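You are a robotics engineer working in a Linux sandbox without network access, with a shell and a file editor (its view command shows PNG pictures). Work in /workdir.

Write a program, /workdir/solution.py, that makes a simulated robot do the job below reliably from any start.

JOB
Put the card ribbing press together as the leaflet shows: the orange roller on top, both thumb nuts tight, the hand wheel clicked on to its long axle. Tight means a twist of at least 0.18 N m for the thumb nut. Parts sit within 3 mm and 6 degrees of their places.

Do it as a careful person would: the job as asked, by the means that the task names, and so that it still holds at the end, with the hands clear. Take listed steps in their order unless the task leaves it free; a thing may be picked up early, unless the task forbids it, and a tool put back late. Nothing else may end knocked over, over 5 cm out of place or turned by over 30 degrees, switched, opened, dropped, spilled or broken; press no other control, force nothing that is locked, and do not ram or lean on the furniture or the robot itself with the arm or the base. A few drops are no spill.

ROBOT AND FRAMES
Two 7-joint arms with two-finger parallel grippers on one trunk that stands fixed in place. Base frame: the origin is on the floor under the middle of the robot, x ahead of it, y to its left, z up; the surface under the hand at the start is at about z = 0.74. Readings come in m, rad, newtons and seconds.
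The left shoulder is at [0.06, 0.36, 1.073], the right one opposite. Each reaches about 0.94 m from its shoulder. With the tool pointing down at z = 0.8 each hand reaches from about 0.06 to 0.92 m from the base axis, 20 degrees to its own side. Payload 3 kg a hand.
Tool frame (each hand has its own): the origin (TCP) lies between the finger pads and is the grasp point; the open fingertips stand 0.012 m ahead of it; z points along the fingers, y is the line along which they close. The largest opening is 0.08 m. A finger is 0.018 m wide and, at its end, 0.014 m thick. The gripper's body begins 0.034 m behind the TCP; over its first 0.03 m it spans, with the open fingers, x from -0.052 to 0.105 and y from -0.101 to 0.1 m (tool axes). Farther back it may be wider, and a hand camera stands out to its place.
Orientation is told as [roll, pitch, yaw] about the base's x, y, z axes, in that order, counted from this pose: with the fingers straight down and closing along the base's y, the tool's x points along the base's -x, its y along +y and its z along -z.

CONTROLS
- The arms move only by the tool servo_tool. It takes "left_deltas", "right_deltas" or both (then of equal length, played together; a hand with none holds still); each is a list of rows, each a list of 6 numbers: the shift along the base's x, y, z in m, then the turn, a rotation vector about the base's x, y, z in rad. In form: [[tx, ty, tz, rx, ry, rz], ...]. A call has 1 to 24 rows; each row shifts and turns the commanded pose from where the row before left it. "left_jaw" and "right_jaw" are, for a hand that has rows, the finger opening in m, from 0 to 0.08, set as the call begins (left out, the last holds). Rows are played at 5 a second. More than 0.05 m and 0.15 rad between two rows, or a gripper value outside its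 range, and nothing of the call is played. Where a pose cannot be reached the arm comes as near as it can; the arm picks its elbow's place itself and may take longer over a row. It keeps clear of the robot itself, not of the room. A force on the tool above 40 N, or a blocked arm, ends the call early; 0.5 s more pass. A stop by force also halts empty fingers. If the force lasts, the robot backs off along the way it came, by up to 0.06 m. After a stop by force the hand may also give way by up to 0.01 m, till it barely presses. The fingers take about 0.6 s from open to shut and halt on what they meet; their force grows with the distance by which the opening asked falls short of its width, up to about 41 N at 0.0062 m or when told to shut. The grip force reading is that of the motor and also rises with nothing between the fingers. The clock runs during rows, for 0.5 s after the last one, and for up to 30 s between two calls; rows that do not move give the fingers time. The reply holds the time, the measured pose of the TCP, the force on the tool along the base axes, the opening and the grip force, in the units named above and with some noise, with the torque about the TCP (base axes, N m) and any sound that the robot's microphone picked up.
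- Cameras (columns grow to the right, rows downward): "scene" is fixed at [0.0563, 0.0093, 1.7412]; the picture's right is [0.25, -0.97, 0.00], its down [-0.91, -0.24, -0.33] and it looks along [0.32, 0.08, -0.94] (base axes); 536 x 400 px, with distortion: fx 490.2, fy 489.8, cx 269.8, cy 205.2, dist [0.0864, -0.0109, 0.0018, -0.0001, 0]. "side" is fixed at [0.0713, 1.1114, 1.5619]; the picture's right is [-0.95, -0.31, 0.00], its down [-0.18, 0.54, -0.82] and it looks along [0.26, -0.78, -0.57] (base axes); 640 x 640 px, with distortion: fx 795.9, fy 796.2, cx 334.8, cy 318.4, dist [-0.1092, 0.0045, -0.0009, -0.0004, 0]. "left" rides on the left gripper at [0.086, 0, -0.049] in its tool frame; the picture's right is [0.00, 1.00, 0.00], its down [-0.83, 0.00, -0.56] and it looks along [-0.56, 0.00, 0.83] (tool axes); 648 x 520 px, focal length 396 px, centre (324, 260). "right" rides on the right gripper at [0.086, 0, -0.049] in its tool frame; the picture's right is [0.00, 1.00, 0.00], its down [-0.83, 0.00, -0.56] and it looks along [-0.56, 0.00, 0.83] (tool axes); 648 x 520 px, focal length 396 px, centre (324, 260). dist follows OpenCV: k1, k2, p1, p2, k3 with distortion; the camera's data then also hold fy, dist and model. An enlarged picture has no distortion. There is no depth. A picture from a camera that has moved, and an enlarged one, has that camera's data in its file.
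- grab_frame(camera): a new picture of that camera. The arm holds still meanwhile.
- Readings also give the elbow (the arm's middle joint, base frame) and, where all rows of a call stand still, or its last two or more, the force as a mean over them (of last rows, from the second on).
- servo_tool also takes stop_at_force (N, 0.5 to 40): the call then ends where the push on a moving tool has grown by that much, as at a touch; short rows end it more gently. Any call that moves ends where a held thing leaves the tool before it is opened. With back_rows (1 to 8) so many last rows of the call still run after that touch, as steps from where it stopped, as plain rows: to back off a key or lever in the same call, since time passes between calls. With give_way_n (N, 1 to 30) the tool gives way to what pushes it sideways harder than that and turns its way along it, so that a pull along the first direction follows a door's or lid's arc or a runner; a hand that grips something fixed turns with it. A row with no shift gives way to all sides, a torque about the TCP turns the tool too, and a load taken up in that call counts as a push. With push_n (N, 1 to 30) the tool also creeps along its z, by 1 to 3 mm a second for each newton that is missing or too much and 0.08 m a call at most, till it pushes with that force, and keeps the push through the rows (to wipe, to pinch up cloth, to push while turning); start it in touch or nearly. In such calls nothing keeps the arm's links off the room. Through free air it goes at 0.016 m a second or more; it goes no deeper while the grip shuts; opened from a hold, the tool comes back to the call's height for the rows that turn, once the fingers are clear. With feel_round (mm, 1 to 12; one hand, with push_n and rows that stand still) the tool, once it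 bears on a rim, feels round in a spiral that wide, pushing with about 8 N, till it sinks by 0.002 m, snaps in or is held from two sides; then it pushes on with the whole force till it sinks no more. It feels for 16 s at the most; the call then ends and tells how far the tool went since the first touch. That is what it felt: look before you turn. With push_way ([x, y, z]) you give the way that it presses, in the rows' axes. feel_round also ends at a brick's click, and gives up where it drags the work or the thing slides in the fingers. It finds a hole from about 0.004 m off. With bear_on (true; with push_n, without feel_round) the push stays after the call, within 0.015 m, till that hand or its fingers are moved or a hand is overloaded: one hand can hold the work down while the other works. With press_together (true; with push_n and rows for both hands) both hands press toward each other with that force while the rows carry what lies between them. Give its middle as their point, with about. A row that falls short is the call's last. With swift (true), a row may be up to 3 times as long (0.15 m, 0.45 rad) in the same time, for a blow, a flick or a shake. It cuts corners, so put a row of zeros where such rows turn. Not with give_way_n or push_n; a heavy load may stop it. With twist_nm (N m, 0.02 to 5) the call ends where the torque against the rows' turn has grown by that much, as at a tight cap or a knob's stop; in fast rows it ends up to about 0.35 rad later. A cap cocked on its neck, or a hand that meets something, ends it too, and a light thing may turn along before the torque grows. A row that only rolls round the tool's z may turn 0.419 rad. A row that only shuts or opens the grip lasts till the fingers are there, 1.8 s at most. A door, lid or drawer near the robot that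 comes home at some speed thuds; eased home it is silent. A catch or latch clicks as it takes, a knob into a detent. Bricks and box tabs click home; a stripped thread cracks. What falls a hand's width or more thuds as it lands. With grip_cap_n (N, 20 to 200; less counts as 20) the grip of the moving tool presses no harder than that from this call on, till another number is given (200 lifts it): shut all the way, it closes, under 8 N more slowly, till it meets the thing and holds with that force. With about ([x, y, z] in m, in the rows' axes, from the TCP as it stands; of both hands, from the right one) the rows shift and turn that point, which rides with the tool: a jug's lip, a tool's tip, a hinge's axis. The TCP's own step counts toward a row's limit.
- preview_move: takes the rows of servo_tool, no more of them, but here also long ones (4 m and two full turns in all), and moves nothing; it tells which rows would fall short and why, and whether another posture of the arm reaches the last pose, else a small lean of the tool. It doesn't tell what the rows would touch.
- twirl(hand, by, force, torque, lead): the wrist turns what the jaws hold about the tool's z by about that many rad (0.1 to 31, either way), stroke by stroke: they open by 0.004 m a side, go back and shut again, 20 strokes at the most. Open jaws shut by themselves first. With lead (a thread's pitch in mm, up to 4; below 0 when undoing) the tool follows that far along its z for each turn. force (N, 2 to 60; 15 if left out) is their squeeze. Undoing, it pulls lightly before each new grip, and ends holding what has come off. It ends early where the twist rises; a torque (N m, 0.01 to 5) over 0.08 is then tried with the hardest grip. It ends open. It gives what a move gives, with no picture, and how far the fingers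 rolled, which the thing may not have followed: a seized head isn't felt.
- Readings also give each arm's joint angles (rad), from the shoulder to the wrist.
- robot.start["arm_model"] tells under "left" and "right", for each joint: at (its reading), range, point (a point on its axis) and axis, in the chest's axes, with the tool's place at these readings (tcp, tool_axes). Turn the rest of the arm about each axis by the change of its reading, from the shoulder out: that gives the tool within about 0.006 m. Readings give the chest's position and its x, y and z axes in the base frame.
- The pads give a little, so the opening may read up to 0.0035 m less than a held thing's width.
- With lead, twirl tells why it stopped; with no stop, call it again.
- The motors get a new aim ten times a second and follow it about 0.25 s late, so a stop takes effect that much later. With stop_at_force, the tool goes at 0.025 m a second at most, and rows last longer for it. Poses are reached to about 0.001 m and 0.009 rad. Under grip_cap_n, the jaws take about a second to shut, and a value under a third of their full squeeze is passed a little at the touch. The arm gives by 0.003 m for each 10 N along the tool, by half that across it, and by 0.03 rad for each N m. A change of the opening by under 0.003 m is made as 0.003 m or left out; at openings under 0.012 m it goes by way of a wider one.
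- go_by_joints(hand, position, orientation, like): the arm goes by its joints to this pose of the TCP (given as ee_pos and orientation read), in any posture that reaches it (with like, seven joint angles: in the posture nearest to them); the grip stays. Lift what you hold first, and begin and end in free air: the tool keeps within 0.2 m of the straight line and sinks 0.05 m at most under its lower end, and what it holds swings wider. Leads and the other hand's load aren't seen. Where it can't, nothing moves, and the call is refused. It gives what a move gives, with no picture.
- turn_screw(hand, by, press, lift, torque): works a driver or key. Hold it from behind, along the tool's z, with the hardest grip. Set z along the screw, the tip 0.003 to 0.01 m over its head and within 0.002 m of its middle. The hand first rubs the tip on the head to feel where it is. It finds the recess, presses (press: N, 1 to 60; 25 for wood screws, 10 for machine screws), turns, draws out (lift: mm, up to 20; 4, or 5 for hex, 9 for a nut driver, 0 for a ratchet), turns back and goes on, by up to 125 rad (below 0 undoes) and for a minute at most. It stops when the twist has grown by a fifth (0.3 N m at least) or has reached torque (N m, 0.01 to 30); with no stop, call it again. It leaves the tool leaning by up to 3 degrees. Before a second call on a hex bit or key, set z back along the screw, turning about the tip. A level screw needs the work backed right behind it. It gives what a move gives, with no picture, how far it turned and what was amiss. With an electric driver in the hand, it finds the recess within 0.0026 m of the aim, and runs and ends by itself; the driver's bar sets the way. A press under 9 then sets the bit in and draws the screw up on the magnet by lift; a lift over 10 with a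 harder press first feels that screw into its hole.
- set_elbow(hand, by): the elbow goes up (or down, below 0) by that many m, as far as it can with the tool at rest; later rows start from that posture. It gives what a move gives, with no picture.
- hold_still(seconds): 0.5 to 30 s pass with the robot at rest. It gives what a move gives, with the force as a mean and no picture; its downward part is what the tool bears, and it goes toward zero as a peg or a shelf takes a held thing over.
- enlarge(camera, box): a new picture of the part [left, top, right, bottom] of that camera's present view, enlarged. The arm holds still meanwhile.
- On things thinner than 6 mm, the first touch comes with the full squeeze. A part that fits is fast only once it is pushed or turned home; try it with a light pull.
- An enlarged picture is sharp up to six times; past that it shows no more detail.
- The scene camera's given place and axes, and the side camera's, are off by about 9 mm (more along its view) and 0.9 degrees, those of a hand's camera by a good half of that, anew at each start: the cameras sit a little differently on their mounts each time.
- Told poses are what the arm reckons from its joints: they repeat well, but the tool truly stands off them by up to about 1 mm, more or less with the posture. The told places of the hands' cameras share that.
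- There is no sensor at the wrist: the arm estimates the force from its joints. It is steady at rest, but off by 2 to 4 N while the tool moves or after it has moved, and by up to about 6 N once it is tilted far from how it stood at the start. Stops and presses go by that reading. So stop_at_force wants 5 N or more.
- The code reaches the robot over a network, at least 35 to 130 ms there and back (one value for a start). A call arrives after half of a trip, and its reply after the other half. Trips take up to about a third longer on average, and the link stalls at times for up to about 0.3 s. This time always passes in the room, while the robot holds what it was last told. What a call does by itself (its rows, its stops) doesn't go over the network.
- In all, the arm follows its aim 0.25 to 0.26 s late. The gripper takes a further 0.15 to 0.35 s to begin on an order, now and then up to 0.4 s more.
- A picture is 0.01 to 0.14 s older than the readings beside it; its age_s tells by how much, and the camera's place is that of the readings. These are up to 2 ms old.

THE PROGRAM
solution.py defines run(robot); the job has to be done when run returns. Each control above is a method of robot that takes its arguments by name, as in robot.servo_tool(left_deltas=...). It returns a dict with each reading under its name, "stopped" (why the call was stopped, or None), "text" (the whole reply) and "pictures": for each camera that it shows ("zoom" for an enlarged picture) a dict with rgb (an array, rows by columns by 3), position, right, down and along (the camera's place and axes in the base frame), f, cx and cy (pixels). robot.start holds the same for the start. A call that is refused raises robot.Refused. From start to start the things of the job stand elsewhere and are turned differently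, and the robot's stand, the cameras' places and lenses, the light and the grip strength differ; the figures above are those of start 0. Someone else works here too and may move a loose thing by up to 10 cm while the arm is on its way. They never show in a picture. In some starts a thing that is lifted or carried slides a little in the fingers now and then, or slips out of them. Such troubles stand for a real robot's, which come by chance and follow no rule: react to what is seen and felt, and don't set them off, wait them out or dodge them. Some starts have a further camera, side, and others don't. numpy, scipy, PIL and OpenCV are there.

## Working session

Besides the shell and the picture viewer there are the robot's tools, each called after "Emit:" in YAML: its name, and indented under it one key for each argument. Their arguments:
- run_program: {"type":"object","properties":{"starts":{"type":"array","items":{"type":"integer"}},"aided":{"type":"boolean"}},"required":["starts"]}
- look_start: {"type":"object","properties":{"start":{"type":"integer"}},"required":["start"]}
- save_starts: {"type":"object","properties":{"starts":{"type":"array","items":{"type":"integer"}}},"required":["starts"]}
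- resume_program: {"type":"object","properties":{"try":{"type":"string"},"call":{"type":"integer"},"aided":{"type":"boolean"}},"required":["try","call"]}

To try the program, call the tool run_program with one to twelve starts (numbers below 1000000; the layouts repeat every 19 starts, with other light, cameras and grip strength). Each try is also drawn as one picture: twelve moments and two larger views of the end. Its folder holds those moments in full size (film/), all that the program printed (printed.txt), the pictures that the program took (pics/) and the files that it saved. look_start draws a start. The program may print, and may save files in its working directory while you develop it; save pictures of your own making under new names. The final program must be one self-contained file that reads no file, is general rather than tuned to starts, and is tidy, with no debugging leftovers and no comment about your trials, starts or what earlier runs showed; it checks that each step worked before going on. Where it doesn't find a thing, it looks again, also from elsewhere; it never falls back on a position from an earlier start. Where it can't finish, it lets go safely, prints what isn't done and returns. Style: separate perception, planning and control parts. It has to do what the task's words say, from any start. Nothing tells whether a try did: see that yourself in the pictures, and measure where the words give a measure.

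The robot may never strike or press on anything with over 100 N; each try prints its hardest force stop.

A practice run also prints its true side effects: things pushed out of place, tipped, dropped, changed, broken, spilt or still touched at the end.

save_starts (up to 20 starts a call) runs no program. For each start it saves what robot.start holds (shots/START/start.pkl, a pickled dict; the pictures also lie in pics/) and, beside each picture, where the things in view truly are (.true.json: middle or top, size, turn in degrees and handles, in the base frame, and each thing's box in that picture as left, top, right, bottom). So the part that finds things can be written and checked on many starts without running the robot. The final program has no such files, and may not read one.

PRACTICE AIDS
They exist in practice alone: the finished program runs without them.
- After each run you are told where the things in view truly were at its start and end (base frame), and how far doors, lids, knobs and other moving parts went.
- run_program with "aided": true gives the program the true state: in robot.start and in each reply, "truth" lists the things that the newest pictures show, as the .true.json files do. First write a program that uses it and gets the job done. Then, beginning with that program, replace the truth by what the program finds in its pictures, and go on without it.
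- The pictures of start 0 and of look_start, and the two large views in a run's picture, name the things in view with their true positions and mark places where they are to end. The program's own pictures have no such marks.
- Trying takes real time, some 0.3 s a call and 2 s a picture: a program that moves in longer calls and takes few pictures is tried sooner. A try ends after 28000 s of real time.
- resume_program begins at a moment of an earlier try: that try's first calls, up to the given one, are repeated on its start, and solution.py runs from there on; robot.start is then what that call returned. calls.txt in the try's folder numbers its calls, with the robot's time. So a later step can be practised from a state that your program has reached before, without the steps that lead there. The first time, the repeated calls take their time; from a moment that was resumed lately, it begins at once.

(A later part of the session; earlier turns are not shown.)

```bash
cd /workdir && wc -l src/*.py && cat src/a_geometry.py src/b_models.py
```

```text
  217 src/a_geometry.py
  247 src/b_models.py
  636 src/c_perception.py
  404 src/d_planning.py
  130 src/e_control.py
  446 src/f_job.py
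 2080 total
"""Assembles the card ribbing press with two arms.

The file has five parts: geometry, the models of the kit, perception, planning and control.
Lengths are in metres unless marked as millimetres. A pose is a 4 x 4 matrix.
"""
import contextlib
import copy
import itertools
from dataclasses import dataclass
from functools import lru_cache

import cv2
import numpy as np
from scipy.linalg import block_diag
from scipy.spatial import ConvexHull, cKDTree
from scipy.spatial.distance import cdist
from scipy.spatial.transform import Rotation

MM = 0.001
DEG = np.pi / 180
HANDS = ("left", "right")


# ======================================================================================
# Geometry
# ======================================================================================

def unit(v):
    v = np.asarray(v, float)
    return v / np.maximum(np.linalg.norm(v, axis=-1, keepdims=True), 1e-12)


def pose_of(position=(0, 0, 0), rotation=np.eye(3)):
    pose = np.eye(4)
    pose[:3, :3] = rotation
    pose[:3, 3] = position
    return pose


def shift(x=0.0, y=0.0, z=0.0):
    return pose_of((x, y, z))


def turn(x=0.0, y=0.0, z=0.0):
    return pose_of(rotation=cv2.Rodrigues(np.array([x, y, z], float))[0])


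def nudge(six):
    """The pose given by a shift and a rotation vector."""
    return shift(*six[:3]) @ turn(*six[3:])


def nudges(*values):
    """All poses that combine these values of the three shifts and the three turns."""
    six = np.stack(np.meshgrid(*values), axis=-1).reshape(-1, 6)
    poses = np.tile(np.eye(4), (len(six), 1, 1))
    poses[:, :3, 3], poses[:, :3, :3] = six[:, :3], Rotation.from_rotvec(six[:, 3:]).as_matrix()
    return poses


def either_way(reach, step):
    return np.arange(-round(reach / step), round(reach / step) + 1) * step


def rotvec(rotation):
    return Rotation.from_matrix(rotation[:3, :3]).as_rotvec()


def as_six(pose):
    return np.r_[pose[:3, 3], rotvec(pose)]


def inverse(pose):
    return pose_of(-pose[:3, :3].T @ pose[:3, 3], pose[:3, :3].T)


def apply(pose, points):
    return np.asarray(points) @ pose[:3, :3].T + pose[:3, 3]


def distance(a, b):
    return float(np.linalg.norm(a[:3, 3] - b[:3, 3]))


def angle(a, b):
    return float(np.arccos(np.clip((np.sum(a[:3, :3] * b[:3, :3]) - 1) / 2, -1, 1)))


def tilt(pose):
    return float(np.arccos(np.clip(pose[2, 2], -1, 1)))


def swing(a, b):
    """The least rotation that takes the direction a to the direction b."""
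    axis = np.cross(a, b)
    by = np.arctan2(np.linalg.norm(axis), np.dot(a, b))
    if np.linalg.norm(axis) < 1e-9:
        axis = np.cross(a, np.eye(3)[np.argmin(np.abs(a))])
    return turn(*(unit(axis) * by))


def raised(pose, by):
    return shift(z=by) @ pose


def blend(a, b, share):
    """The pose that lies this share of the way from a to b."""
    rotation = turn(*(share * rotvec(b @ inverse(a)))) @ a
    return pose_of(a[:3, 3] + share * (b[:3, 3] - a[:3, 3]), rotation[:3, :3])


def box(xs, ys, zs):
    """The corners of a box given in millimetres."""
    return np.array(list(itertools.product(xs, ys, zs)), float) * MM


def lathe(profile, centre=(0, 0), sides=48):
    """The corners of a round solid about z, given as (radius, z) pairs in millimetres."""
    a = np.arange(sides) * 2 * np.pi / sides
    rings = [np.c_[centre[0] + r * np.cos(a), centre[1] + r * np.sin(a), np.full(sides, z)]
             for r, z in profile]
    return np.vstack(rings) * MM


class Solid:
    """A convex body: the planes that bound it and its edges."""

    def __init__(self, corners):
        hull = ConvexHull(corners)
        self.corners = corners
        self.triangles = hull.simplices
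        self.planes = np.unique(hull.equations.round(7), axis=0)
        self.middle = corners.mean(axis=0)
        self.radius = np.linalg.norm(corners - self.middle, axis=1).max()
        normals = hull.equations[:, :3]
        self.edges = [(*np.delete(hull.simplices[i], k), normals[i], normals[j])
                      for i, neighbours in enumerate(hull.neighbors) for k, j in enumerate(neighbours)
                      if j > i and normals[i] @ normals[j] < 0.9999]

    def gap(self, points):
        """How far the points lie outside (negative: inside)."""
        return (points @ self.planes[:, :3].T + self.planes[:, 3]).max(axis=1)

    def hides(self, points, eye, margin):
        """Which points the solid, grown by the margin, hides from the eye."""
        rays = eye - points
        along = np.clip(np.sum((self.middle - points) * rays, axis=1) / np.sum(rays * rays, axis=1), 0, 1)
        near = np.linalg.norm(points + along[:, None] * rays - self.middle, axis=1) < self.radius + 2 * margin
        start = points[near] @ self.planes[:, :3].T + self.planes[:, 3] - margin
        slope = rays[near] @ self.planes[:, :3].T + 1e-12
        crossing = -start / slope
        enter = np.where(slope < 0, crossing, 0).max(axis=1, initial=0)
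        leave = np.where(slope > 0, crossing, 1).min(axis=1, initial=1)
        near[near] = enter < leave
        return near


class Shape:
    """A union of convex solids with points along all the edges that a camera could see.

    holes are the rims of round holes: (x, y, z, radius, up) in millimetres, up being +1 or -1.
    """

    def __init__(self, solids, holes=(), spacing=1.5 * MM):
        self.solids = [Solid(corners) for corners in solids]
        self.corners = np.vstack(solids)
        self.low, self.high = self.corners.min(axis=0), self.corners.max(axis=0)
        self.radius = np.linalg.norm(self.corners, axis=1).max()
        edges = [(s.corners[a], s.corners[b], m, n) for s in self.solids for a, b, m, n in s.edges]
        rows = self._along(edges, spacing)
        rows = rows[self._exposed(*rows.transpose(1, 0, 2))]
        for x, y, z, radius, up in holes:
            rim = lathe([(radius, z)], (x, y), sides=24)
            face = np.array([0.0, 0.0, up])
            rim_edges = [(a, b, face, 0 * face) for a, b in zip(rim, np.roll(rim, 1, axis=0))]
            rows = np.vstack([rows, self._along(rim_edges, spacing)])
        self._rows = rows
        self.keep_edges(slice(None))

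    def keep_edges(self, which):
        self.points, steps, self.normal_a, self.normal_b = self._rows[which].transpose(1, 0, 2)
        self.tangents, self.lengths = unit(steps), np.linalg.norm(steps, axis=1)
        self.sharp = np.sum(self.normal_a * self.normal_b, axis=1) < np.cos(25 * DEG)

    @staticmethod
    def _along(edges, spacing):
        rows = []
        for a, b, m, n in edges:
            count = max(1, round(np.linalg.norm(b - a) / spacing))
            rows += [(a + (b - a) * (i + 0.5) / count, (b - a) / count, m, n) for i in range(count)]
        return np.array(rows)

    def _exposed(self, points, steps, normal_a, _):
        """Leaves out edges that are buried, or that only join two solids in one flat face."""
        across = np.cross(unit(steps), normal_a)
        filled = sum(self.gap(points + 0.1 * MM * (np.cos(a) * normal_a + np.sin(a) * across)) < 0
                     for a in (np.arange(24) + 0.02) * np.pi / 12)
        joined = sum(solid.gap(points) < 0.01 * MM for solid in self.solids) > 1
        return ~joined | ((np.abs(filled - 12) > 1) & (filled < 22))

    def gap(self, points):
        return np.min([solid.gap(points) for solid in self.solids], axis=0)

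    def hides(self, points, eye, margin):
        hidden = np.zeros(len(points), bool)
        for solid in self.solids:
            hidden |= solid.hides(points, eye, margin)
        return hidden

    def seen_from(self, eye):
        """The indices of the edge points that show from the eye, and which of them are outline."""
        rays = unit(eye - self.points)
        a, b = np.sum(self.normal_a * rays, axis=1), np.sum(self.normal_b * rays, axis=1)
        outline = a * b < 0
        index = np.flatnonzero(outline | (self.sharp & (np.maximum(a, b) > 0.05)))
        index = index[~self.hides(self.points[index], eye, -0.03 * MM)]
        return index, outline[index]


# ======================================================================================
# Models of the kit and of the hand (dimensions in millimetres)
# ======================================================================================

TABLE_HEIGHT = 0.74
BOARD_HALF = np.array([170, 430]) * MM
BOARD_THICKNESS = 8 * MM
MAT_THICKNESS = 1.2 * MM
HALF_TURN = turn(z=np.pi)
UP = np.array([0.0, 0.0, 1.0])


def prism(outline, ys):
    return np.array([(x, y, z) for x, z in outline for y in ys], float) * MM


def frame_shape():
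    insets = [(3 * (1 - np.cos(a)), 3 * (1 - np.sin(a))) for a in np.linspace(0, np.pi / 2, 5)]
    base = np.vstack([box((i - 95, 95 - i), (i - 68, 68 - i), (2 + j, 14 - j)) for i, j in insets])
    half = [box((68, 82), (-10.5, 10.5), (14, 24)),
            lathe([(2.9, 90.5), (2.9, 106.2), (2.1, 107)], (75, 19.5), sides=16)]
    for s in (1, -1):
        half += [np.vstack([box((68, 82), (s * 10.5, s * 28.5), (14, 88.2)),
                            box((69.5, 80.5), (s * 12, s * 27), (90.5,))]),
                 box((-34.65, 34.65), (46.5 + s * 17.05, 46.5 + s * 15.3), (14, 22.1)),
                 box((s * 34.65, s * 32.9), (31.2, 61.8), (14, 22.1))]
    return Shape([base] + half + [corners * (-1, -1, 1) for corners in half], spacing=3 * MM)


def block_shape():
    solids = []
    for xs, y in (((-7.6, 7.6), 10), ((7.6, 13), 15), ((-7.6, -13), 15)):
        solids.append(box(xs, (-y, y), (-15, -0.5)))
        solids += [np.vstack([box(xs, (s * 5.4, s * y), (-0.5, 12)), box(xs, (s * 7.2, s * y), (15,))])
                   for s in (1, -1)]
    return Shape(solids)


def platform_shape():
    walls = [box((s * 51.4, s * 57), (-24.9, 24.9), (15, 28.6)) for s in (1, -1)]
    return Shape([box((-30, 30), (-12.5, 12.5), (-29, 10.4)), box((-57, 57), (-24.9, 24.9), (10.4, 15))] + walls,
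                 spacing=2 * MM)


def roller_shape(long_end):
    axles = [lathe([(4, s * 60), (4, s * (end - 1.2)), (2.8, s * end)], sides=24)
             for s, end in ((1, long_end), (-1, 90))]
    return Shape([lathe([(14.45, -60), (14.45, 60)])] + axles)


def plate_shape():
    return Shape([box((-88, 88), (-28, 28), (-2, 8))] + [box((s * 69, s * 81), (-9, 9), (-8, -2)) for s in (1, -1)],
                 holes=[(s * 75, s * 19.5, z, 3.65, up) for s in (1, -1) for z, up in ((8, 1), (-2, -1))],
                 spacing=2.5 * MM)


def nut_shape():
    return Shape([lathe([(13.05, -3), (13.05, 7)]), lathe([(8, -7), (8, -3)], sides=32)],
                 holes=[(0, 0, 7, 3.35, 1), (0, 0, -7, 3.35, -1)], spacing=1.2 * MM)


def wheel_shape():
    profile = [(26.2, -11), (26.2, 7.7), (26, 8.5), (25.5, 9), (24.7, 9.3), (13, 10.6), (1, 11)]
    return Shape([lathe(profile)], holes=[(0, 0, -11, 5.35, -1)])


def finger_shape():
    """The finger on the tool's +y side, with its pad at y = 0."""
    tip = [(8.8, 8.2), (7.6, 10.5), (4.5, 11.85)]
    outline = [(s * x, z) for s in (1, -1) for x, z in [(8.8, -5.8)] + tip]
    solids = [prism(outline, (1.6, 9.5)), prism(outline, (9.52, 14.4)),
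              np.vstack([box((-8.8, 8.8), (8.2, 15.4), (-5.8,)), box((-10.5, 10.5), (18, 25.3), (-23,))])]
    for s in (1, -1):
        corner = [(s * x, z) for x, z in tip]
        solids += [np.vstack([prism([(s * g, -5.8), (s * 8.8, -5.8), (s * g, 3 - g), (s * 8.8, 3 - g)], (y,))
                              for g, y in ((0, 1.6), (2.25, 0))]),
                   np.vstack([prism([(s * g, 11.85), (s * g, 3 + g), (s * 8.8, 3 + g)] + corner, (y,))
                              for g, y in ((0, 1.6), (2.25, 0))])]
    return Shape(solids, spacing=0.8 * MM)


def surface_points(solids, spacing):
    """Points spread over the faces of solids, for tests of clearance."""
    points = []
    for solid in solids:
        for a, b, c in solid.corners[solid.triangles]:
            n = int(max(np.linalg.norm(b - a), np.linalg.norm(c - a), np.linalg.norm(c - b)) / spacing) + 1
            i, j = np.triu_indices(n + 1)
            points.append(a + np.outer(i, b - a) / n + np.outer(n - j, c - a) / n)
    points = np.vstack([solid.corners for solid in solids] + points)
    return points[np.unique(np.round(points / spacing), axis=0, return_index=True)[1]]


@dataclass(eq=False)
class Hold:
    """A way to take a part: where the middle of the pads goes and along which axis they close."""
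    point: tuple
    axis: tuple
    width: float
    cost: float = 0.0
    for_seating: bool = True


@dataclass(eq=False)
class Kind:
    """A kind of thing. rests are the directions in it that can point up when it lies still."""
    name: str
    shape: Shape
    colour: str = ""
    count: int = 1
    round: bool = False
    reversible: bool = False
    rests: tuple = ((0, 0, 1),)
    holds: tuple = ()
    spacing: float = 3 * MM

    def __post_init__(self):
        self.cloud = surface_points(self.shape.solids, self.spacing)
        a, b, c = np.sort(self.shape.high - self.shape.low)
        self.least_area, self.most_area = a * c, b * c
        self.aspects = {}  # the edges that show from each direction, filled in as they are needed

    def likes(self, pose):
        """The poses in which the part looks the same; of a round part, one has its y level."""
        if not self.round:
            return [pose, pose @ HALF_TURN]
        ends = [pose, pose @ turn(x=np.pi)] if self.reversible else [pose]
        return [end @ turn(z=np.arctan2(end[2, 1], end[2, 0]) + spin * DEG)
                for end in ends for spin in range(0, 360, 15)]

    def nearest(self, pose, to):
        """Of the poses in which the part looks the same, the one that is turned least from another."""
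        if not self.round:
            return min(self.likes(pose), key=lambda like: angle(like, to))
        axis = -pose[:3, 2] if self.reversible and pose[:3, 2] @ to[:3, 2] < 0 else pose[:3, 2]
        return pose_of(pose[:3, 3], (swing(to[:3, 2], axis) @ to)[:3, :3])

    def turned(self, a, b):
        """The angle between two poses of the part, leaving out turns that make no difference."""
        return angle(self.nearest(a, b), b)


ROLLER_HOLDS = tuple(Hold((0, 0, z), (0, 1, 0), 29, abs(z) / 40) for z in (0, 10, -10))
FRAME = Kind("press frame", frame_shape(), "teal", spacing=4 * MM)
BLOCK = Kind("bearing block", block_shape(), "brass", 4, rests=((0, 0, 1), (1, 0, 0), (0, 1, 0), (0, 0, -1)),
             holds=(Hold((0, 0, 7), (1, 0, 0), 26), Hold((0, 0, -5), (1, 0, 0), 26, 0.5, False),
                    *(Hold((x, 0, z), (0, 1, 0), 30, 0.5, False) for x in (9, -9) for z in (8, -8))))
PLATFORM = Kind("feed platform", platform_shape(), "white", 2, rests=((0, 0, 1), (0, 0.95, 0.31), (0, 0, -1)),
                holds=(Hold((0, 0, 17), (0, 1, 0), 50, 0.5), Hold((0, 0, -19), (1, 0, 0), 60, 1.0, False),
                       *(Hold((x, y, 26.5), (1, 0, 0), 5.5, 0.3) for x in (54.2, -54.2) for y in (8, -8))))
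GREY_ROLLER = Kind("grey roller", roller_shape(90), "white", round=True, reversible=True, rests=((1, 0, 0),),
                   holds=ROLLER_HOLDS)
ORANGE_ROLLER = Kind("orange roller", roller_shape(108), "orange", round=True, rests=((1, 0, 0),),
                     holds=ROLLER_HOLDS)
PLATE = Kind("top plate", plate_shape(), "teal", rests=((0, 0, 1), (0, 0, -1)),
             holds=tuple(Hold((x, 0, 4.5), (0, 1, 0), 56, abs(x) / 30) for x in (0, 20, -20, 45, -45)))
NUT = Kind("thumb nut", nut_shape(), "brass", 2, round=True, rests=((0, 0, 1), (0.6, 0, 0.8), (0, 0, -1), (1, 0, 0)),
           holds=(Hold((0, 0, 5.5), (0, 1, 0), 26),))
WHEEL = Kind("hand wheel", wheel_shape(), "white", round=True, rests=((1, 0, 0), (0, 0, 1), (0, 0, -1)),
             holds=(Hold((0, 0, 0), (0, 1, 0), 52.4),))
KIT = (FRAME, PLATE, ORANGE_ROLLER, PLATFORM, GREY_ROLLER, WHEEL, BLOCK, NUT)
AXLE_STUB = Shape([lathe([(4, 92), (4, 106.8), (2.8, 108)], sides=24)])  # what the long axle has more
AXLE_STUB.keep_edges(AXLE_STUB.points[:, 2] > 93 * MM)

# Things that only stand in the way. A cradle has the axes of the part in it, x pointing up.
BOARD = Kind("board", Shape([box((-170, 170), (-430, 430), (-1, 0))], spacing=8 * MM), spacing=50 * MM)
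LEAFLET = Kind("leaflet", Shape([prism([(0, 8), (0.5, 7.7), (150, 265), (150.5, 264.7)], (-210, 210))], spacing=6 * MM),
               spacing=50 * MM)
LEAFLET_SPACE = Kind("space round the leaflet", Shape([box((5 * k - 8, 200), (-218, 218), (0, 17 + 8.6 * k))
                                                       for k in range(30)], spacing=1), spacing=1)
ROLLER_CRADLE = Kind("cradle", Shape([box((-17, -6), (-18, 18), (s * 30, s * 47)) for s in (1, -1)]))
WHEEL_CRADLE = Kind("cradle", Shape([box((-28, -12), (s * 10, s * 28), (-12, 12)) for s in (1, -1)]))
CRADLES = {GREY_ROLLER: ROLLER_CRADLE, ORANGE_ROLLER: ROLLER_CRADLE, WHEEL: WHEEL_CRADLE}

# The hand, in the tool's axes.
FINGER = finger_shape()
PAD_MIDDLE = 3 * MM
WIDEST_OPENING = 0.08
POINTING_DOWN = pose_of(rotation=np.diag([-1.0, 1.0, -1.0]))
HAND_BODY = np.array([[(-21, -102, -98), (21, 102, -34.5)], [(-53, -19, -86), (-21, 19, -47)],
                      [(66, -16, -86), (106, 16, -46)], [(21, -8, -102), (70, 8, -66)],
                      [(-55, -90, -290), (55, 90, -98)]]) * MM
FINGER_BODY = np.array([[(-8.8, 0, -6), (8.8, 14.5, 9)], [(-6, 0, 9), (6, 14.5, 12.2)],
                        [(-10, 8, -15), (10, 21, -6)], [(-10.5, 11, -35), (10.5, 26.5, -15)]]) * MM


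def hand_boxes(opening):
    """The hand as boxes, each given by its lowest and its highest corner."""
    finger = FINGER_BODY + (0, opening / 2, 0)
    return np.vstack([finger, np.sort(finger * (1, -1, 1), axis=1), HAND_BODY])


@lru_cache(maxsize=None)
def hand_points(opening):
    solids = [Solid(box(*corners.T / MM)) for corners in hand_boxes(opening)]
    return np.vstack([surface_points(solids[:8], 3 * MM), surface_points(solids[8:-1], 5 * MM),
                      surface_points(solids[-1:], 15 * MM)])


def finger_poses(opening):
    return [shift(y=opening / 2), HALF_TURN @ shift(y=opening / 2)]


@dataclass(eq=False)
class Seat:
    """Where a part belongs, in the frame's axes."""
    kind: Kind
    pose: np.ndarray
    depth: float  # how far the part goes in after it first meets the frame
    slides: tuple = (0,)  # the heights from which it may be left to slide home, in millimetres

    @property
    def way_out(self):
        return self.pose[:3, 2] if self.kind is WHEEL else UP


def pair_of_seats(kind, place, depth, slides=(0,), lying=False):
    """A seat, and its twin on the other side of the frame."""
    pose = shift(*np.multiply(place, MM)) @ turn(y=np.pi / 2 * lying)
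    return [Seat(kind, side @ pose, depth * MM, slides) for side in (np.eye(4), HALF_TURN)]


LOWER_BLOCK_SEATS = pair_of_seats(BLOCK, (75, 0, 39), 66.5, (0, 26, 30, 34, 40))
GREY_ROLLER_SEATS = pair_of_seats(GREY_ROLLER, (0, 0, 44), 50, (0, 4, 8), lying=True)[:1]
PLATFORM_SEATS = pair_of_seats(PLATFORM, (0, 46.5, 43), 18, (0, 4, 8))
UPPER_BLOCK_SEATS = pair_of_seats(BLOCK, (75, 0, 69), 36.5, (0, 4, 10))
ORANGE_ROLLER_SEATS = pair_of_seats(ORANGE_ROLLER, (0, 0, 74), 20, (0, 4), lying=True)
PLATE_SEATS = pair_of_seats(PLATE, (0, 0, 92.5), 16.5)[:1]
NUT_SEATS = pair_of_seats(NUT, (75, 19.5, 107.5), 6.5)
WHEEL_SEATS = pair_of_seats(WHEEL, (103, 0, 74), 16, lying=True)


@dataclass(eq=False)
class Thing:
    kind: Kind
    pose: np.ndarray
    seat: Seat = None  # once it is built in

    @property
    def position(self):
        return self.pose[:3, 3]

    @property
    def body(self):
        return self.kind.shape, self.pose
```

```bash
cd /workdir && cat src/d_planning.py
```

```text
# ======================================================================================
# Planning
# ======================================================================================

STEEPEST_TOOL = 77 * DEG
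FINGER_ROOM = 5 * MM
HOVER = 0.07
STOPOVER_COST = 2.0
AWKWARD = 3.5
WRIST_BALL = lathe([(0, -90), (45, -80), (75, -50), (90, 0)], sides=24)


class Arm:
    """The kinematics of one arm. All methods work on many poses at once."""

    EASY_POSTURE = np.array([0, 0.3, 0, 2.0, 0, 0.85, 0])

    def __init__(self, name, model, chest):
        self.name = name
        self.zero = np.array(model["at"])
        self.points = apply(chest, model["point"])
        self.axes = unit(model["axis"]) @ chest[:3, :3].T
        self.tool = chest @ pose_of(model["tcp"], Rotation.from_matrix(model["tool_axes"]).as_matrix().T)
        self.low, self.high = np.array(model["range"]).T + [[0.12], [-0.12]]
        self.low[3] = 0.7  # a straighter elbow has no reach left to give

    def forward(self, joints):
        """The tool's poses, and a point on each joint's axis with the axis."""
        moved = np.tile(np.eye(4), (len(joints), 1, 1))
        points, axes = [], []
        for point, axis, by in zip(self.points, self.axes, (joints - self.zero).T):
            points.append(moved[:, :3, :3] @ point + moved[:, :3, 3])
            axes.append(moved[:, :3, :3] @ axis)
            twist = np.zeros((4, 4))
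            twist[:3, :3], twist[:3, 3] = np.cross(np.eye(3), axis), np.cross(point, axis)
            by = by[:, None, None]
            moved = moved @ (np.eye(4) + np.sin(by) * twist + (1 - np.cos(by)) * (twist @ twist))
        return moved @ self.tool, np.stack(points, axis=1), np.stack(axes, axis=1)

    def solve(self, poses):
        """Joint angles for the poses, with the elbow near the upright plane, and which poses they reach."""
        joints = np.tile(self.EASY_POSTURE, (len(poses), 1))
        wrist = poses[:, :3, 3] - 0.2 * poses[:, :3, 2] - self.points[0]
        bearing = np.arctan2(wrist[:, 1], wrist[:, 0])
        yaw = np.arctan2(-poses[:, 0, 1] - poses[:, 1, 0], poses[:, 1, 1] - poses[:, 0, 0])
        joints[:, 0] = bearing * np.sign(self.axes[0, 2])
        joints[:, 6] = (bearing - yaw) * np.sign(self.axes[6] @ self.tool[:3, 2])
        leaning = np.array([0, 0, 4, 0, 1, 0, 0]) * 1e-5
        for damping in np.geomspace(0.03, 1e-4, 14):
            tools, points, axes = self.forward(joints)
            slopes = np.concatenate([np.cross(axes, tools[:, None, :3, 3] - points), 0.3 * axes], axis=2)
            errors = np.c_[poses[:, :3, 3] - tools[:, :3, 3],
                           0.15 * np.cross(tools[:, :3, :3], poses[:, :3, :3], axis=1).sum(axis=2)]
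            steps = np.linalg.solve(slopes @ slopes.transpose(0, 2, 1) + np.diag(leaning + damping),
                                    slopes @ errors[..., None] - (leaning * joints)[..., None])[..., 0]
            joints += steps / np.maximum(np.abs(steps).max(axis=1, keepdims=True) / 0.5, 1)
        middle = (self.low[6] + self.high[6]) / 2
        joints[:, 6] = (joints[:, 6] - middle + np.pi) % (2 * np.pi) + middle - np.pi
        return joints, np.linalg.norm(errors, axis=1) < 1.5 * MM

    def strain(self, poses, terrain):
        """How awkward each pose is for the arm: nothing when easy, infinite when out of reach."""
        joints, reached = self.solve(poses)
        spare = np.minimum(joints - self.low, self.high - joints)
        cost = np.sum(np.clip(1 - spare / 0.4, 0, 1) ** 2, axis=1) + 0.3 * joints[:, 2] ** 2 + 0.1 * joints[:, 4] ** 2
        wrists = np.tile(np.eye(4), (len(poses), 1, 1))
        wrists[:, :3, 3] = self.forward(joints)[1][:, 5]
        reached &= (spare.min(axis=1) > 0) & (terrain.headroom(WRIST_BALL, wrists, 9 * MM) > 0)
        return np.where(reached, cost + 0.02 * joints[:, 6] ** 2, np.inf)

    def spine(self, pose):
        """Points along the middle of the arm, from the elbow to the flange."""
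        points = self.forward(self.solve(pose[None])[0])[1][0]
        corners = [points[3], points[5], apply(pose, (0, 0, -0.24)), apply(pose, (0, 0, -0.13))]
        return np.vstack([np.linspace(a, b, 8) for a, b in zip(corners, corners[1:])])


class Terrain:
    """How high things stand over each spot of the table."""

    CELL = 1.5 * MM
    CORNER = np.array([0.0, -0.9])

    def __init__(self, scene, without=()):
        unexplored = scene.floor + 0.04
        self.heights = np.full((800, 1200), unexplored, np.float32)
        rim = box((-200, 200), (-455, 455), (0,))
        self._paint(apply(scene.board, rim), scene.floor - BOARD_THICKNESS)
        for part in scene.parts:
            self._paint(part.position + lathe([(part.kind.shape.radius / MM + 50, 0)]), scene.floor - BOARD_THICKNESS)
        solids = [apply(thing.pose, solid.corners) for thing in scene.fixtures + scene.parts
                  if thing not in without for solid in thing.kind.shape.solids]
        for corners in sorted(solids, key=lambda corners: corners[:, 2].max()):
            self._paint(corners, corners[:, 2].max())
        self._grown = {}

    def _paint(self, corners, height):
        cells = np.round(((corners[:, :2] - self.CORNER) / self.CELL - 0.5)[:, ::-1] * 16).astype(np.int32)
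        cv2.fillConvexPoly(self.heights, cv2.convexHull(cells), float(height), shift=4)

    def headroom(self, points, poses, berth=CELL):
        """For each pose, how far the points stay above all that lies within the berth of them."""
        size = 2 * round(berth / self.CELL) + 1
        if size not in self._grown:
            self._grown[size] = cv2.dilate(self.heights, cv2.getStructuringElement(cv2.MORPH_ELLIPSE, (size, size)))
        heights, room = self._grown[size], [np.zeros(0)]
        for start in range(0, len(poses), 100):
            some = np.float32(poses[start:start + 100])
            x, y, z = (some[:, :3, :3] @ np.float32(points.T) + some[:, :3, 3:]).transpose(1, 0, 2)
            i, j = (np.clip((a - corner) / self.CELL, 0, count - 1).astype(int)
                    for a, corner, count in zip((x, y), self.CORNER, heights.shape))
            room.append((z - heights[i, j]).min(axis=1))
        return np.concatenate(room)


# ---------- Choosing a hand and a grip

@dataclass(eq=False)
class Grip:
    hold: Hold
    tool: np.ndarray  # in the part's axes
    cost: float = 0.0

    @property
    def opening(self):
        return self.hold.width * MM + 2 * FINGER_ROOM


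@dataclass
class Transfer:
    """A part's way from one pose to another in one grip."""
    cost: float
    arm: Arm = None
    part: Thing = None
    grip: Grip = None
    source: np.ndarray = None
    target: np.ndarray = None
    seat: Seat = None  # None if the part is only put down, to be taken anew
    slide: float = 0.0


def cheapest(transfers):
    return min(transfers, key=lambda transfer: transfer.cost, default=Transfer(np.inf))


@lru_cache(maxsize=None)
def grips_of(kind, holds=None):
    """Every grip in which the hand does not run into the part itself."""
    grips = []
    depths = ((PAD_MIDDLE, 0.0), (PAD_MIDDLE + 4 * MM, 0.9))
    for hold, side, lean, (depth, cost) in itertools.product(holds or kind.holds, (1, -1), range(0, 360, 15), depths):
        y = side * np.array(hold.axis, float)
        z = turn(*(lean * DEG * y))[:3, 2]
        grip = Grip(hold, pose_of(np.multiply(hold.point, MM) - depth * z, np.c_[np.cross(y, z), y, z]),
                    hold.cost + cost)
        points = apply(inverse(grip.tool), kind.cloud)[:, None]
        boxes = hand_boxes(hold.width * MM + 4 * MM)
        if not np.all((points > boxes[:, 0] - 0.3 * MM) & (points < boxes[:, 1] + 0.3 * MM), axis=2).any():
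            grips.append(grip)
    return grips


def grip_costs(arms, terrain, poses, grips, berths=((1.5 * MM, np.inf), (4.5 * MM, 0.6), (9 * MM, 0.2))):
    """What it costs to hold a part: a table by arm, pose of the part and grip."""
    tools = np.array(poses)[:, None] @ np.array([grip.tool for grip in grips])
    lean, slant = np.arccos(np.clip(-tools[..., 2, 2], -1, 1)), np.abs(tools[..., 2, 1])
    costs = np.where((lean < STEEPEST_TOOL) & (slant < 0.55), 1.5 * lean ** 2 + 3 * slant ** 2, np.inf)
    openings = np.array([grip.opening for grip in grips])
    for opening in set(openings):
        for berth, cost in berths:
            which = np.isfinite(costs) & (openings == opening)
            costs[which] += np.where(terrain.headroom(hand_points(opening), tools[which], berth) < MM, cost, 0)
    costs = np.array([costs] * len(arms))
    for (arm, table), height in itertools.product(zip(arms, costs), (0, HOVER)):
        which = np.isfinite(table)
        table[which] += arm.strain(raised(tools[which], height), terrain) / 2
    return costs


def fit_for_seating(kind, grip):
    """The wheel needs a hand that leans away from the press; a nut, an upright hand."""
    if kind is WHEEL:
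        return -0.75 < grip.tool[2, 2] < -0.2 and grip.tool[2, 0] > 0
    if kind is NUT:
        return grip.tool[2, 2] < -0.99
    return grip.hold.for_seating


def seat_costs(arms, terrain, frame, seats):
    """Where a part may be let go, as (pose, seat, slide), and the table of costs for these."""
    grips = grips_of(seats[0].kind)
    targets = [(raised(like, slide * MM), seat, slide * MM)
               for seat in seats for slide in seat.slides for like in seat.kind.likes(frame @ seat.pose)]
    costs = grip_costs(arms, terrain, [pose for pose, _, _ in targets], grips)
    costs += [[3 * slide / seat.depth] for _, seat, slide in targets]
    return targets, costs + [0 if fit_for_seating(seats[0].kind, grip) else np.inf for grip in grips]


def pick_costs(arms, terrain, part):
    sources, grips = part.kind.likes(part.pose), grips_of(part.kind)
    return sources, grip_costs(arms, terrain, sources, grips) + [grip.cost for grip in grips]


def best_transfer(arms, terrain, part, targets, leaving):
    """The best way to bring the part to one of the targets, given the costs of leaving it there."""
    sources, taking = pick_costs(arms, terrain, part)
    total = taking.min(axis=1) + leaving.min(axis=1, initial=np.inf)
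    a, g = np.unravel_index(total.argmin(), total.shape)
    if not np.isfinite(total[a, g]):
        return Transfer(np.inf)
    return Transfer(total[a, g], arms[a], part, grips_of(part.kind)[g], sources[taking[a, :, g].argmin()],
                    *targets[leaving[a, :, g].argmin()])


def free_spots(scene, terrain, kind, count):
    """Places on the board with room for a part, roomiest and handiest for both arms first."""
    taken = np.abs(terrain.heights - scene.floor) > MM
    room, elbow_room = (cv2.distanceTransform(np.uint8(~mask), cv2.DIST_L2, 5)[::10, ::10] * terrain.CELL
                        for mask in (taken, terrain.heights > scene.floor + 0.045))
    enough = room > 0.5 * kind.shape.radius + 0.01
    places = terrain.CORNER + np.argwhere(enough) * 10 * terrain.CELL
    merit = (np.minimum(room[enough], 0.1) + np.minimum(elbow_room[enough], 0.12)
             - 0.2 * np.linalg.norm(places - (0.5, 0), axis=1))
    spots = []
    for place in places[np.argsort(-merit)]:
        if len(spots) < count and all(np.linalg.norm(place - spot) > 0.06 for spot in spots):
            spots.append(place)
    return spots


def resting_poses(scene, terrain, kind, rests):
    """Poses at which a part can be put down on the board with one of these sides up."""
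    poses = []
    for spot, rest in itertools.product(free_spots(scene, terrain, kind, 8), rests):
        lying = swing(unit(rest), UP)
        height = scene.floor - (kind.shape.corners @ lying[2, :3]).min()
        yaws = range(0, 360, 45) if abs(rest[2]) < 1 else [0] if kind.round else range(0, 180, 30)
        poses += [shift(*spot, height) @ turn(z=yaw * DEG) @ lying for yaw in yaws]
    return [pose for pose, room in zip(poses, terrain.headroom(kind.cloud, poses, 9 * MM)) if room > -MM]


def plan_stopover(arms, scene, terrain, part, seating, rests):
    """The best way to put a part down so that it can be seated after one or two new grips."""
    kind, grips = part.kind, grips_of(part.kind)
    places = resting_poses(scene, terrain, kind, rests)
    if not places:
        return Transfer(np.inf)
    poses = [like for place in places for like in kind.likes(place)]
    holding = grip_costs(arms, terrain, poses, grips).reshape(len(arms), len(places), -1, len(grips))
    onward = seating
    for _ in range(2):
        from_here = (holding + onward[:, None, None] + [grip.cost for grip in grips]).min(axis=(0, 2, 3))
        leaving = holding + STOPOVER_COST + from_here[:, None, None]
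        onward = np.minimum(seating, leaving.min(axis=(1, 2)))
    return best_transfer(arms, terrain, part, [(pose,) for pose in poses], leaving.reshape(len(arms), -1, len(grips)))


def plan_setting_aside(arms, scene, part):
    """The best way to move a part to where it is easy to take later."""
    anyhow = np.zeros((len(arms), len(grips_of(part.kind))))
    return plan_stopover(arms, scene, Terrain(scene, [part]), part, anyhow, part.kind.rests[:1])


def can_place(arm, scene, grip, pose):
    return np.isfinite(grip_costs([arm], Terrain(scene), [pose], [grip], berths=((0, np.inf),))).all()


def plan_putting_down(arm, scene, kind, grip, tool):
    """Where on the board to lay a part that the tool holds in this grip: flat if it can be, else as it hangs."""
    terrain, hanging = Terrain(scene), tool @ inverse(grip.tool)
    for rests in (kind.rests[:1], kind.rests, [-grip.tool[:3, 2]]):
        poses = [like for place in resting_poses(scene, terrain, kind, rests) for like in kind.likes(place)]
        costs = grip_costs([arm], terrain, raised(np.array(poses), 3 * MM), [grip]).ravel() if poses else []
        if np.isfinite(costs).any():
            return poses[np.argmin(costs)]
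    return raised(hanging, -terrain.headroom(kind.cloud, [hanging])[0])


def can_take(arms, scene, part, without=()):
    return pick_costs(arms, Terrain(scene, [part, *without]), part)[1].min() < AWKWARD


def plan_transfer(arms, scene, parts, seats, extra_costs=np.zeros((1, 1))):
    """The next move toward filling one of the seats with one of the parts.

    A part goes straight there if that is easy, else by a stopover; failing that, a neighbour makes room.
    """
    targets, seating = seat_costs(arms, Terrain(scene, parts), scene.frame.pose, seats)
    seating = seating + extra_costs[:, None]
    terrains = {part: Terrain(scene, [part]) for part in parts}
    best = cheapest(best_transfer(arms, terrains[part], part, targets, seating) for part in parts)
    sides = seats[0].kind.rests
    for rests, bearable in ((sides[:1], AWKWARD), (sides, 100)):
        if best.cost > bearable:
            best = cheapest([best] + [plan_stopover(arms, scene, terrains[part], part, seating.min(axis=1), rests)
                                      for part in parts])
    if np.isfinite(best.cost):
        return best
    return cheapest(plan_setting_aside(arms, scene, other) for part in parts for other in scene.loose()
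                    if other is not part and distance(other.pose, part.pose) < 0.22
                    and not can_take(arms, scene, part) and can_take(arms, scene, part, [other]))


def parts_shut_in(arms, scene, seats):
    """The loose parts that could be taken now, but hardly once the seats are filled."""
    later = scene.with_filled(seats)
    return [part for part in scene.loose() if distance(part.pose, scene.frame.pose) < 0.24
            and part.kind is not seats[0].kind and not can_take(arms, later, part, scene.loose())
            and can_take(arms, scene, part)]


# ---------- Both hands at the frame, for the wheel

BRACING_HOLDS = tuple(Hold((x, 0, 4.5), (0, 1, 0), 56) for x in (-45, -25, 0))


def plan_brace(arm, scene, seat, other_arm, other_tool):
    """How to hold the press by its top plate while the other hand pushes the wheel on to this seat."""
    grips = grips_of(PLATE, BRACING_HOLDS)
    plate = scene.frame.pose @ turn(z=np.pi * (seat.pose[0, 3] < 0)) @ PLATE_SEATS[0].pose
    costs = grip_costs([arm], Terrain(scene), [plate], grips)[0, 0]
    other_spine = other_arm.spine(other_tool)
    other_hand = cKDTree(apply(other_tool, hand_points(WIDEST_OPENING)))
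    for g in np.flatnonzero(np.isfinite(costs)):
        tool = plate @ grips[g].tool
        between_arms = cdist(arm.spine(tool), other_spine).min() - 0.16
        between_hands = other_hand.query(apply(tool, hand_points(grips[g].opening)[::5]))[0].min()
        gap = min(between_arms, between_hands)
        costs[g] += grips[g].cost + (30 * max(0.09 - gap, 0) if gap > 0.03 else np.inf)
    g = costs.argmin()
    return Transfer(costs[g], arm, scene.frame, grips[g], plate)


def bracing_costs(arms, scene, seat):
    """What it costs the other arm to hold the press: a table by the arm and the grip that push the wheel on."""
    finished = scene.with_filled(PLATFORM_SEATS + PLATE_SEATS + NUT_SEATS)
    finished.parts = [finished.frame] + finished.built_in
    targets, seating = seat_costs(arms, Terrain(finished), scene.frame.pose, [seat])
    costs = np.full((len(arms), len(grips_of(WHEEL))), np.inf)
    for a, g in np.argwhere(np.isfinite(seating.min(axis=1))):
        tool = targets[seating[a, :, g].argmin()][0] @ grips_of(WHEEL)[g].tool
        costs[a, g] = plan_brace(arms[1 - a], finished, seat, arms[a], tool).cost
    return costs


def wheel_end(arms, scene):
    """The index of the end of the frame at which the wheel is easier to push on."""
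    def cost(seat):
        later = copy.copy(scene)
        later.parts = [scene.frame] + scene.built_in + scene.loose(WHEEL)
        return plan_transfer(arms, later, scene.loose(WHEEL), [seat], bracing_costs(arms, scene, seat)).cost

    return int(np.argmin([cost(seat) for seat in WHEEL_SEATS]))


# ---------- Viewpoints and paths

def edges_in_sight(scene, thing, tools, mount, carried):
    """For each pose of the tool, how many of the thing's edges show past what the tool carries."""
    view = View({"rgb": np.zeros((*PICTURE_SIZE[::-1], 3)), "f": FOCAL_LENGTH, "cx": PICTURE_SIZE[0] / 2,
                 "cy": PICTURE_SIZE[1] / 2}, mount)
    counts = []
    for tool in tools:
        view.pose, view.blockers = tool @ mount, [(shape, tool @ pose) for shape, pose in carried]
        counts.append(len(visible_edges(*thing.body, view, scene.around(thing))))
    return np.array(counts)


def plan_viewpoints(arm, scene, thing, mount, carried, reach):
    """Poses of the empty tool from which its camera looks at the thing from this far, the best first."""
    tools = nudges(0, 0, 0, 0, 0, np.arange(0, 360, 40) * DEG) @ POINTING_DOWN
    tools[:, :3, 3] = thing.position - tools[:, :3, :3] @ apply(mount, (0, -0.1 * reach, reach))
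    strain = arm.strain(tools, Terrain(scene))
    tools, strain = tools[np.isfinite(strain)], strain[np.isfinite(strain)]
    return list(tools[np.argsort(-edges_in_sight(scene, thing, tools, mount, carried) / (3 + strain))])


def plan_peek(arm, scene, tool, mount, carried):
    """The pose near this one from which the camera sees enough of the frame past what the tool carries."""
    sideways = unit(tool[:3, 1] * (1, 1, 0))
    tools = np.array([shift(*by * sideways + abs(by) / 2 * UP) @ tool for by in (0, 0.04, -0.04, 0.08, -0.08, 0.12, -0.12)])
    edges = np.minimum(edges_in_sight(scene, scene.frame, tools, mount, carried), 110)
    return tools[np.argmax(edges * np.isfinite(arm.strain(tools, Terrain(scene))))]


def plan_path(arm, terrain, points, start, goal, lowest):
    """Poses from the start up, over all that stands in the way, and down to the goal.

    points are those of the hand and its load; away from the two ends, none goes below lowest.
    """
    ends = arm.solve(np.array([start, goal]))[0]
    count = int(max(distance(start, goal) / 0.02, np.abs(ends[1] - ends[0]).max() / 0.08)) + 2
    shares = np.linspace(0, 1, count)
    poses = arm.forward(ends[0] + shares[:, None] * (ends[1] - ends[0]))[0]
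    first, last = inverse(poses[0]) @ start, inverse(poses[-1]) @ goal
    poses = np.array([pose @ blend(first, last, share) for pose, share in zip(poses, shares)])
    level = start[2, 3] + shares * (goal[2, 3] - start[2, 3])
    over_things = poses[:, 2, 3] - terrain.headroom(points, poses, 0.02) + 0.02
    needed = np.max([level, over_things, lowest - (poses[:, 2, :3] @ points.T).min(axis=1)], axis=0)
    steps = np.arange(count)
    poses[:, 2, 3] = (needed - 0.012 * np.abs(steps - steps[:, None])).max(axis=1)
    return list(poses) + [goal]
```

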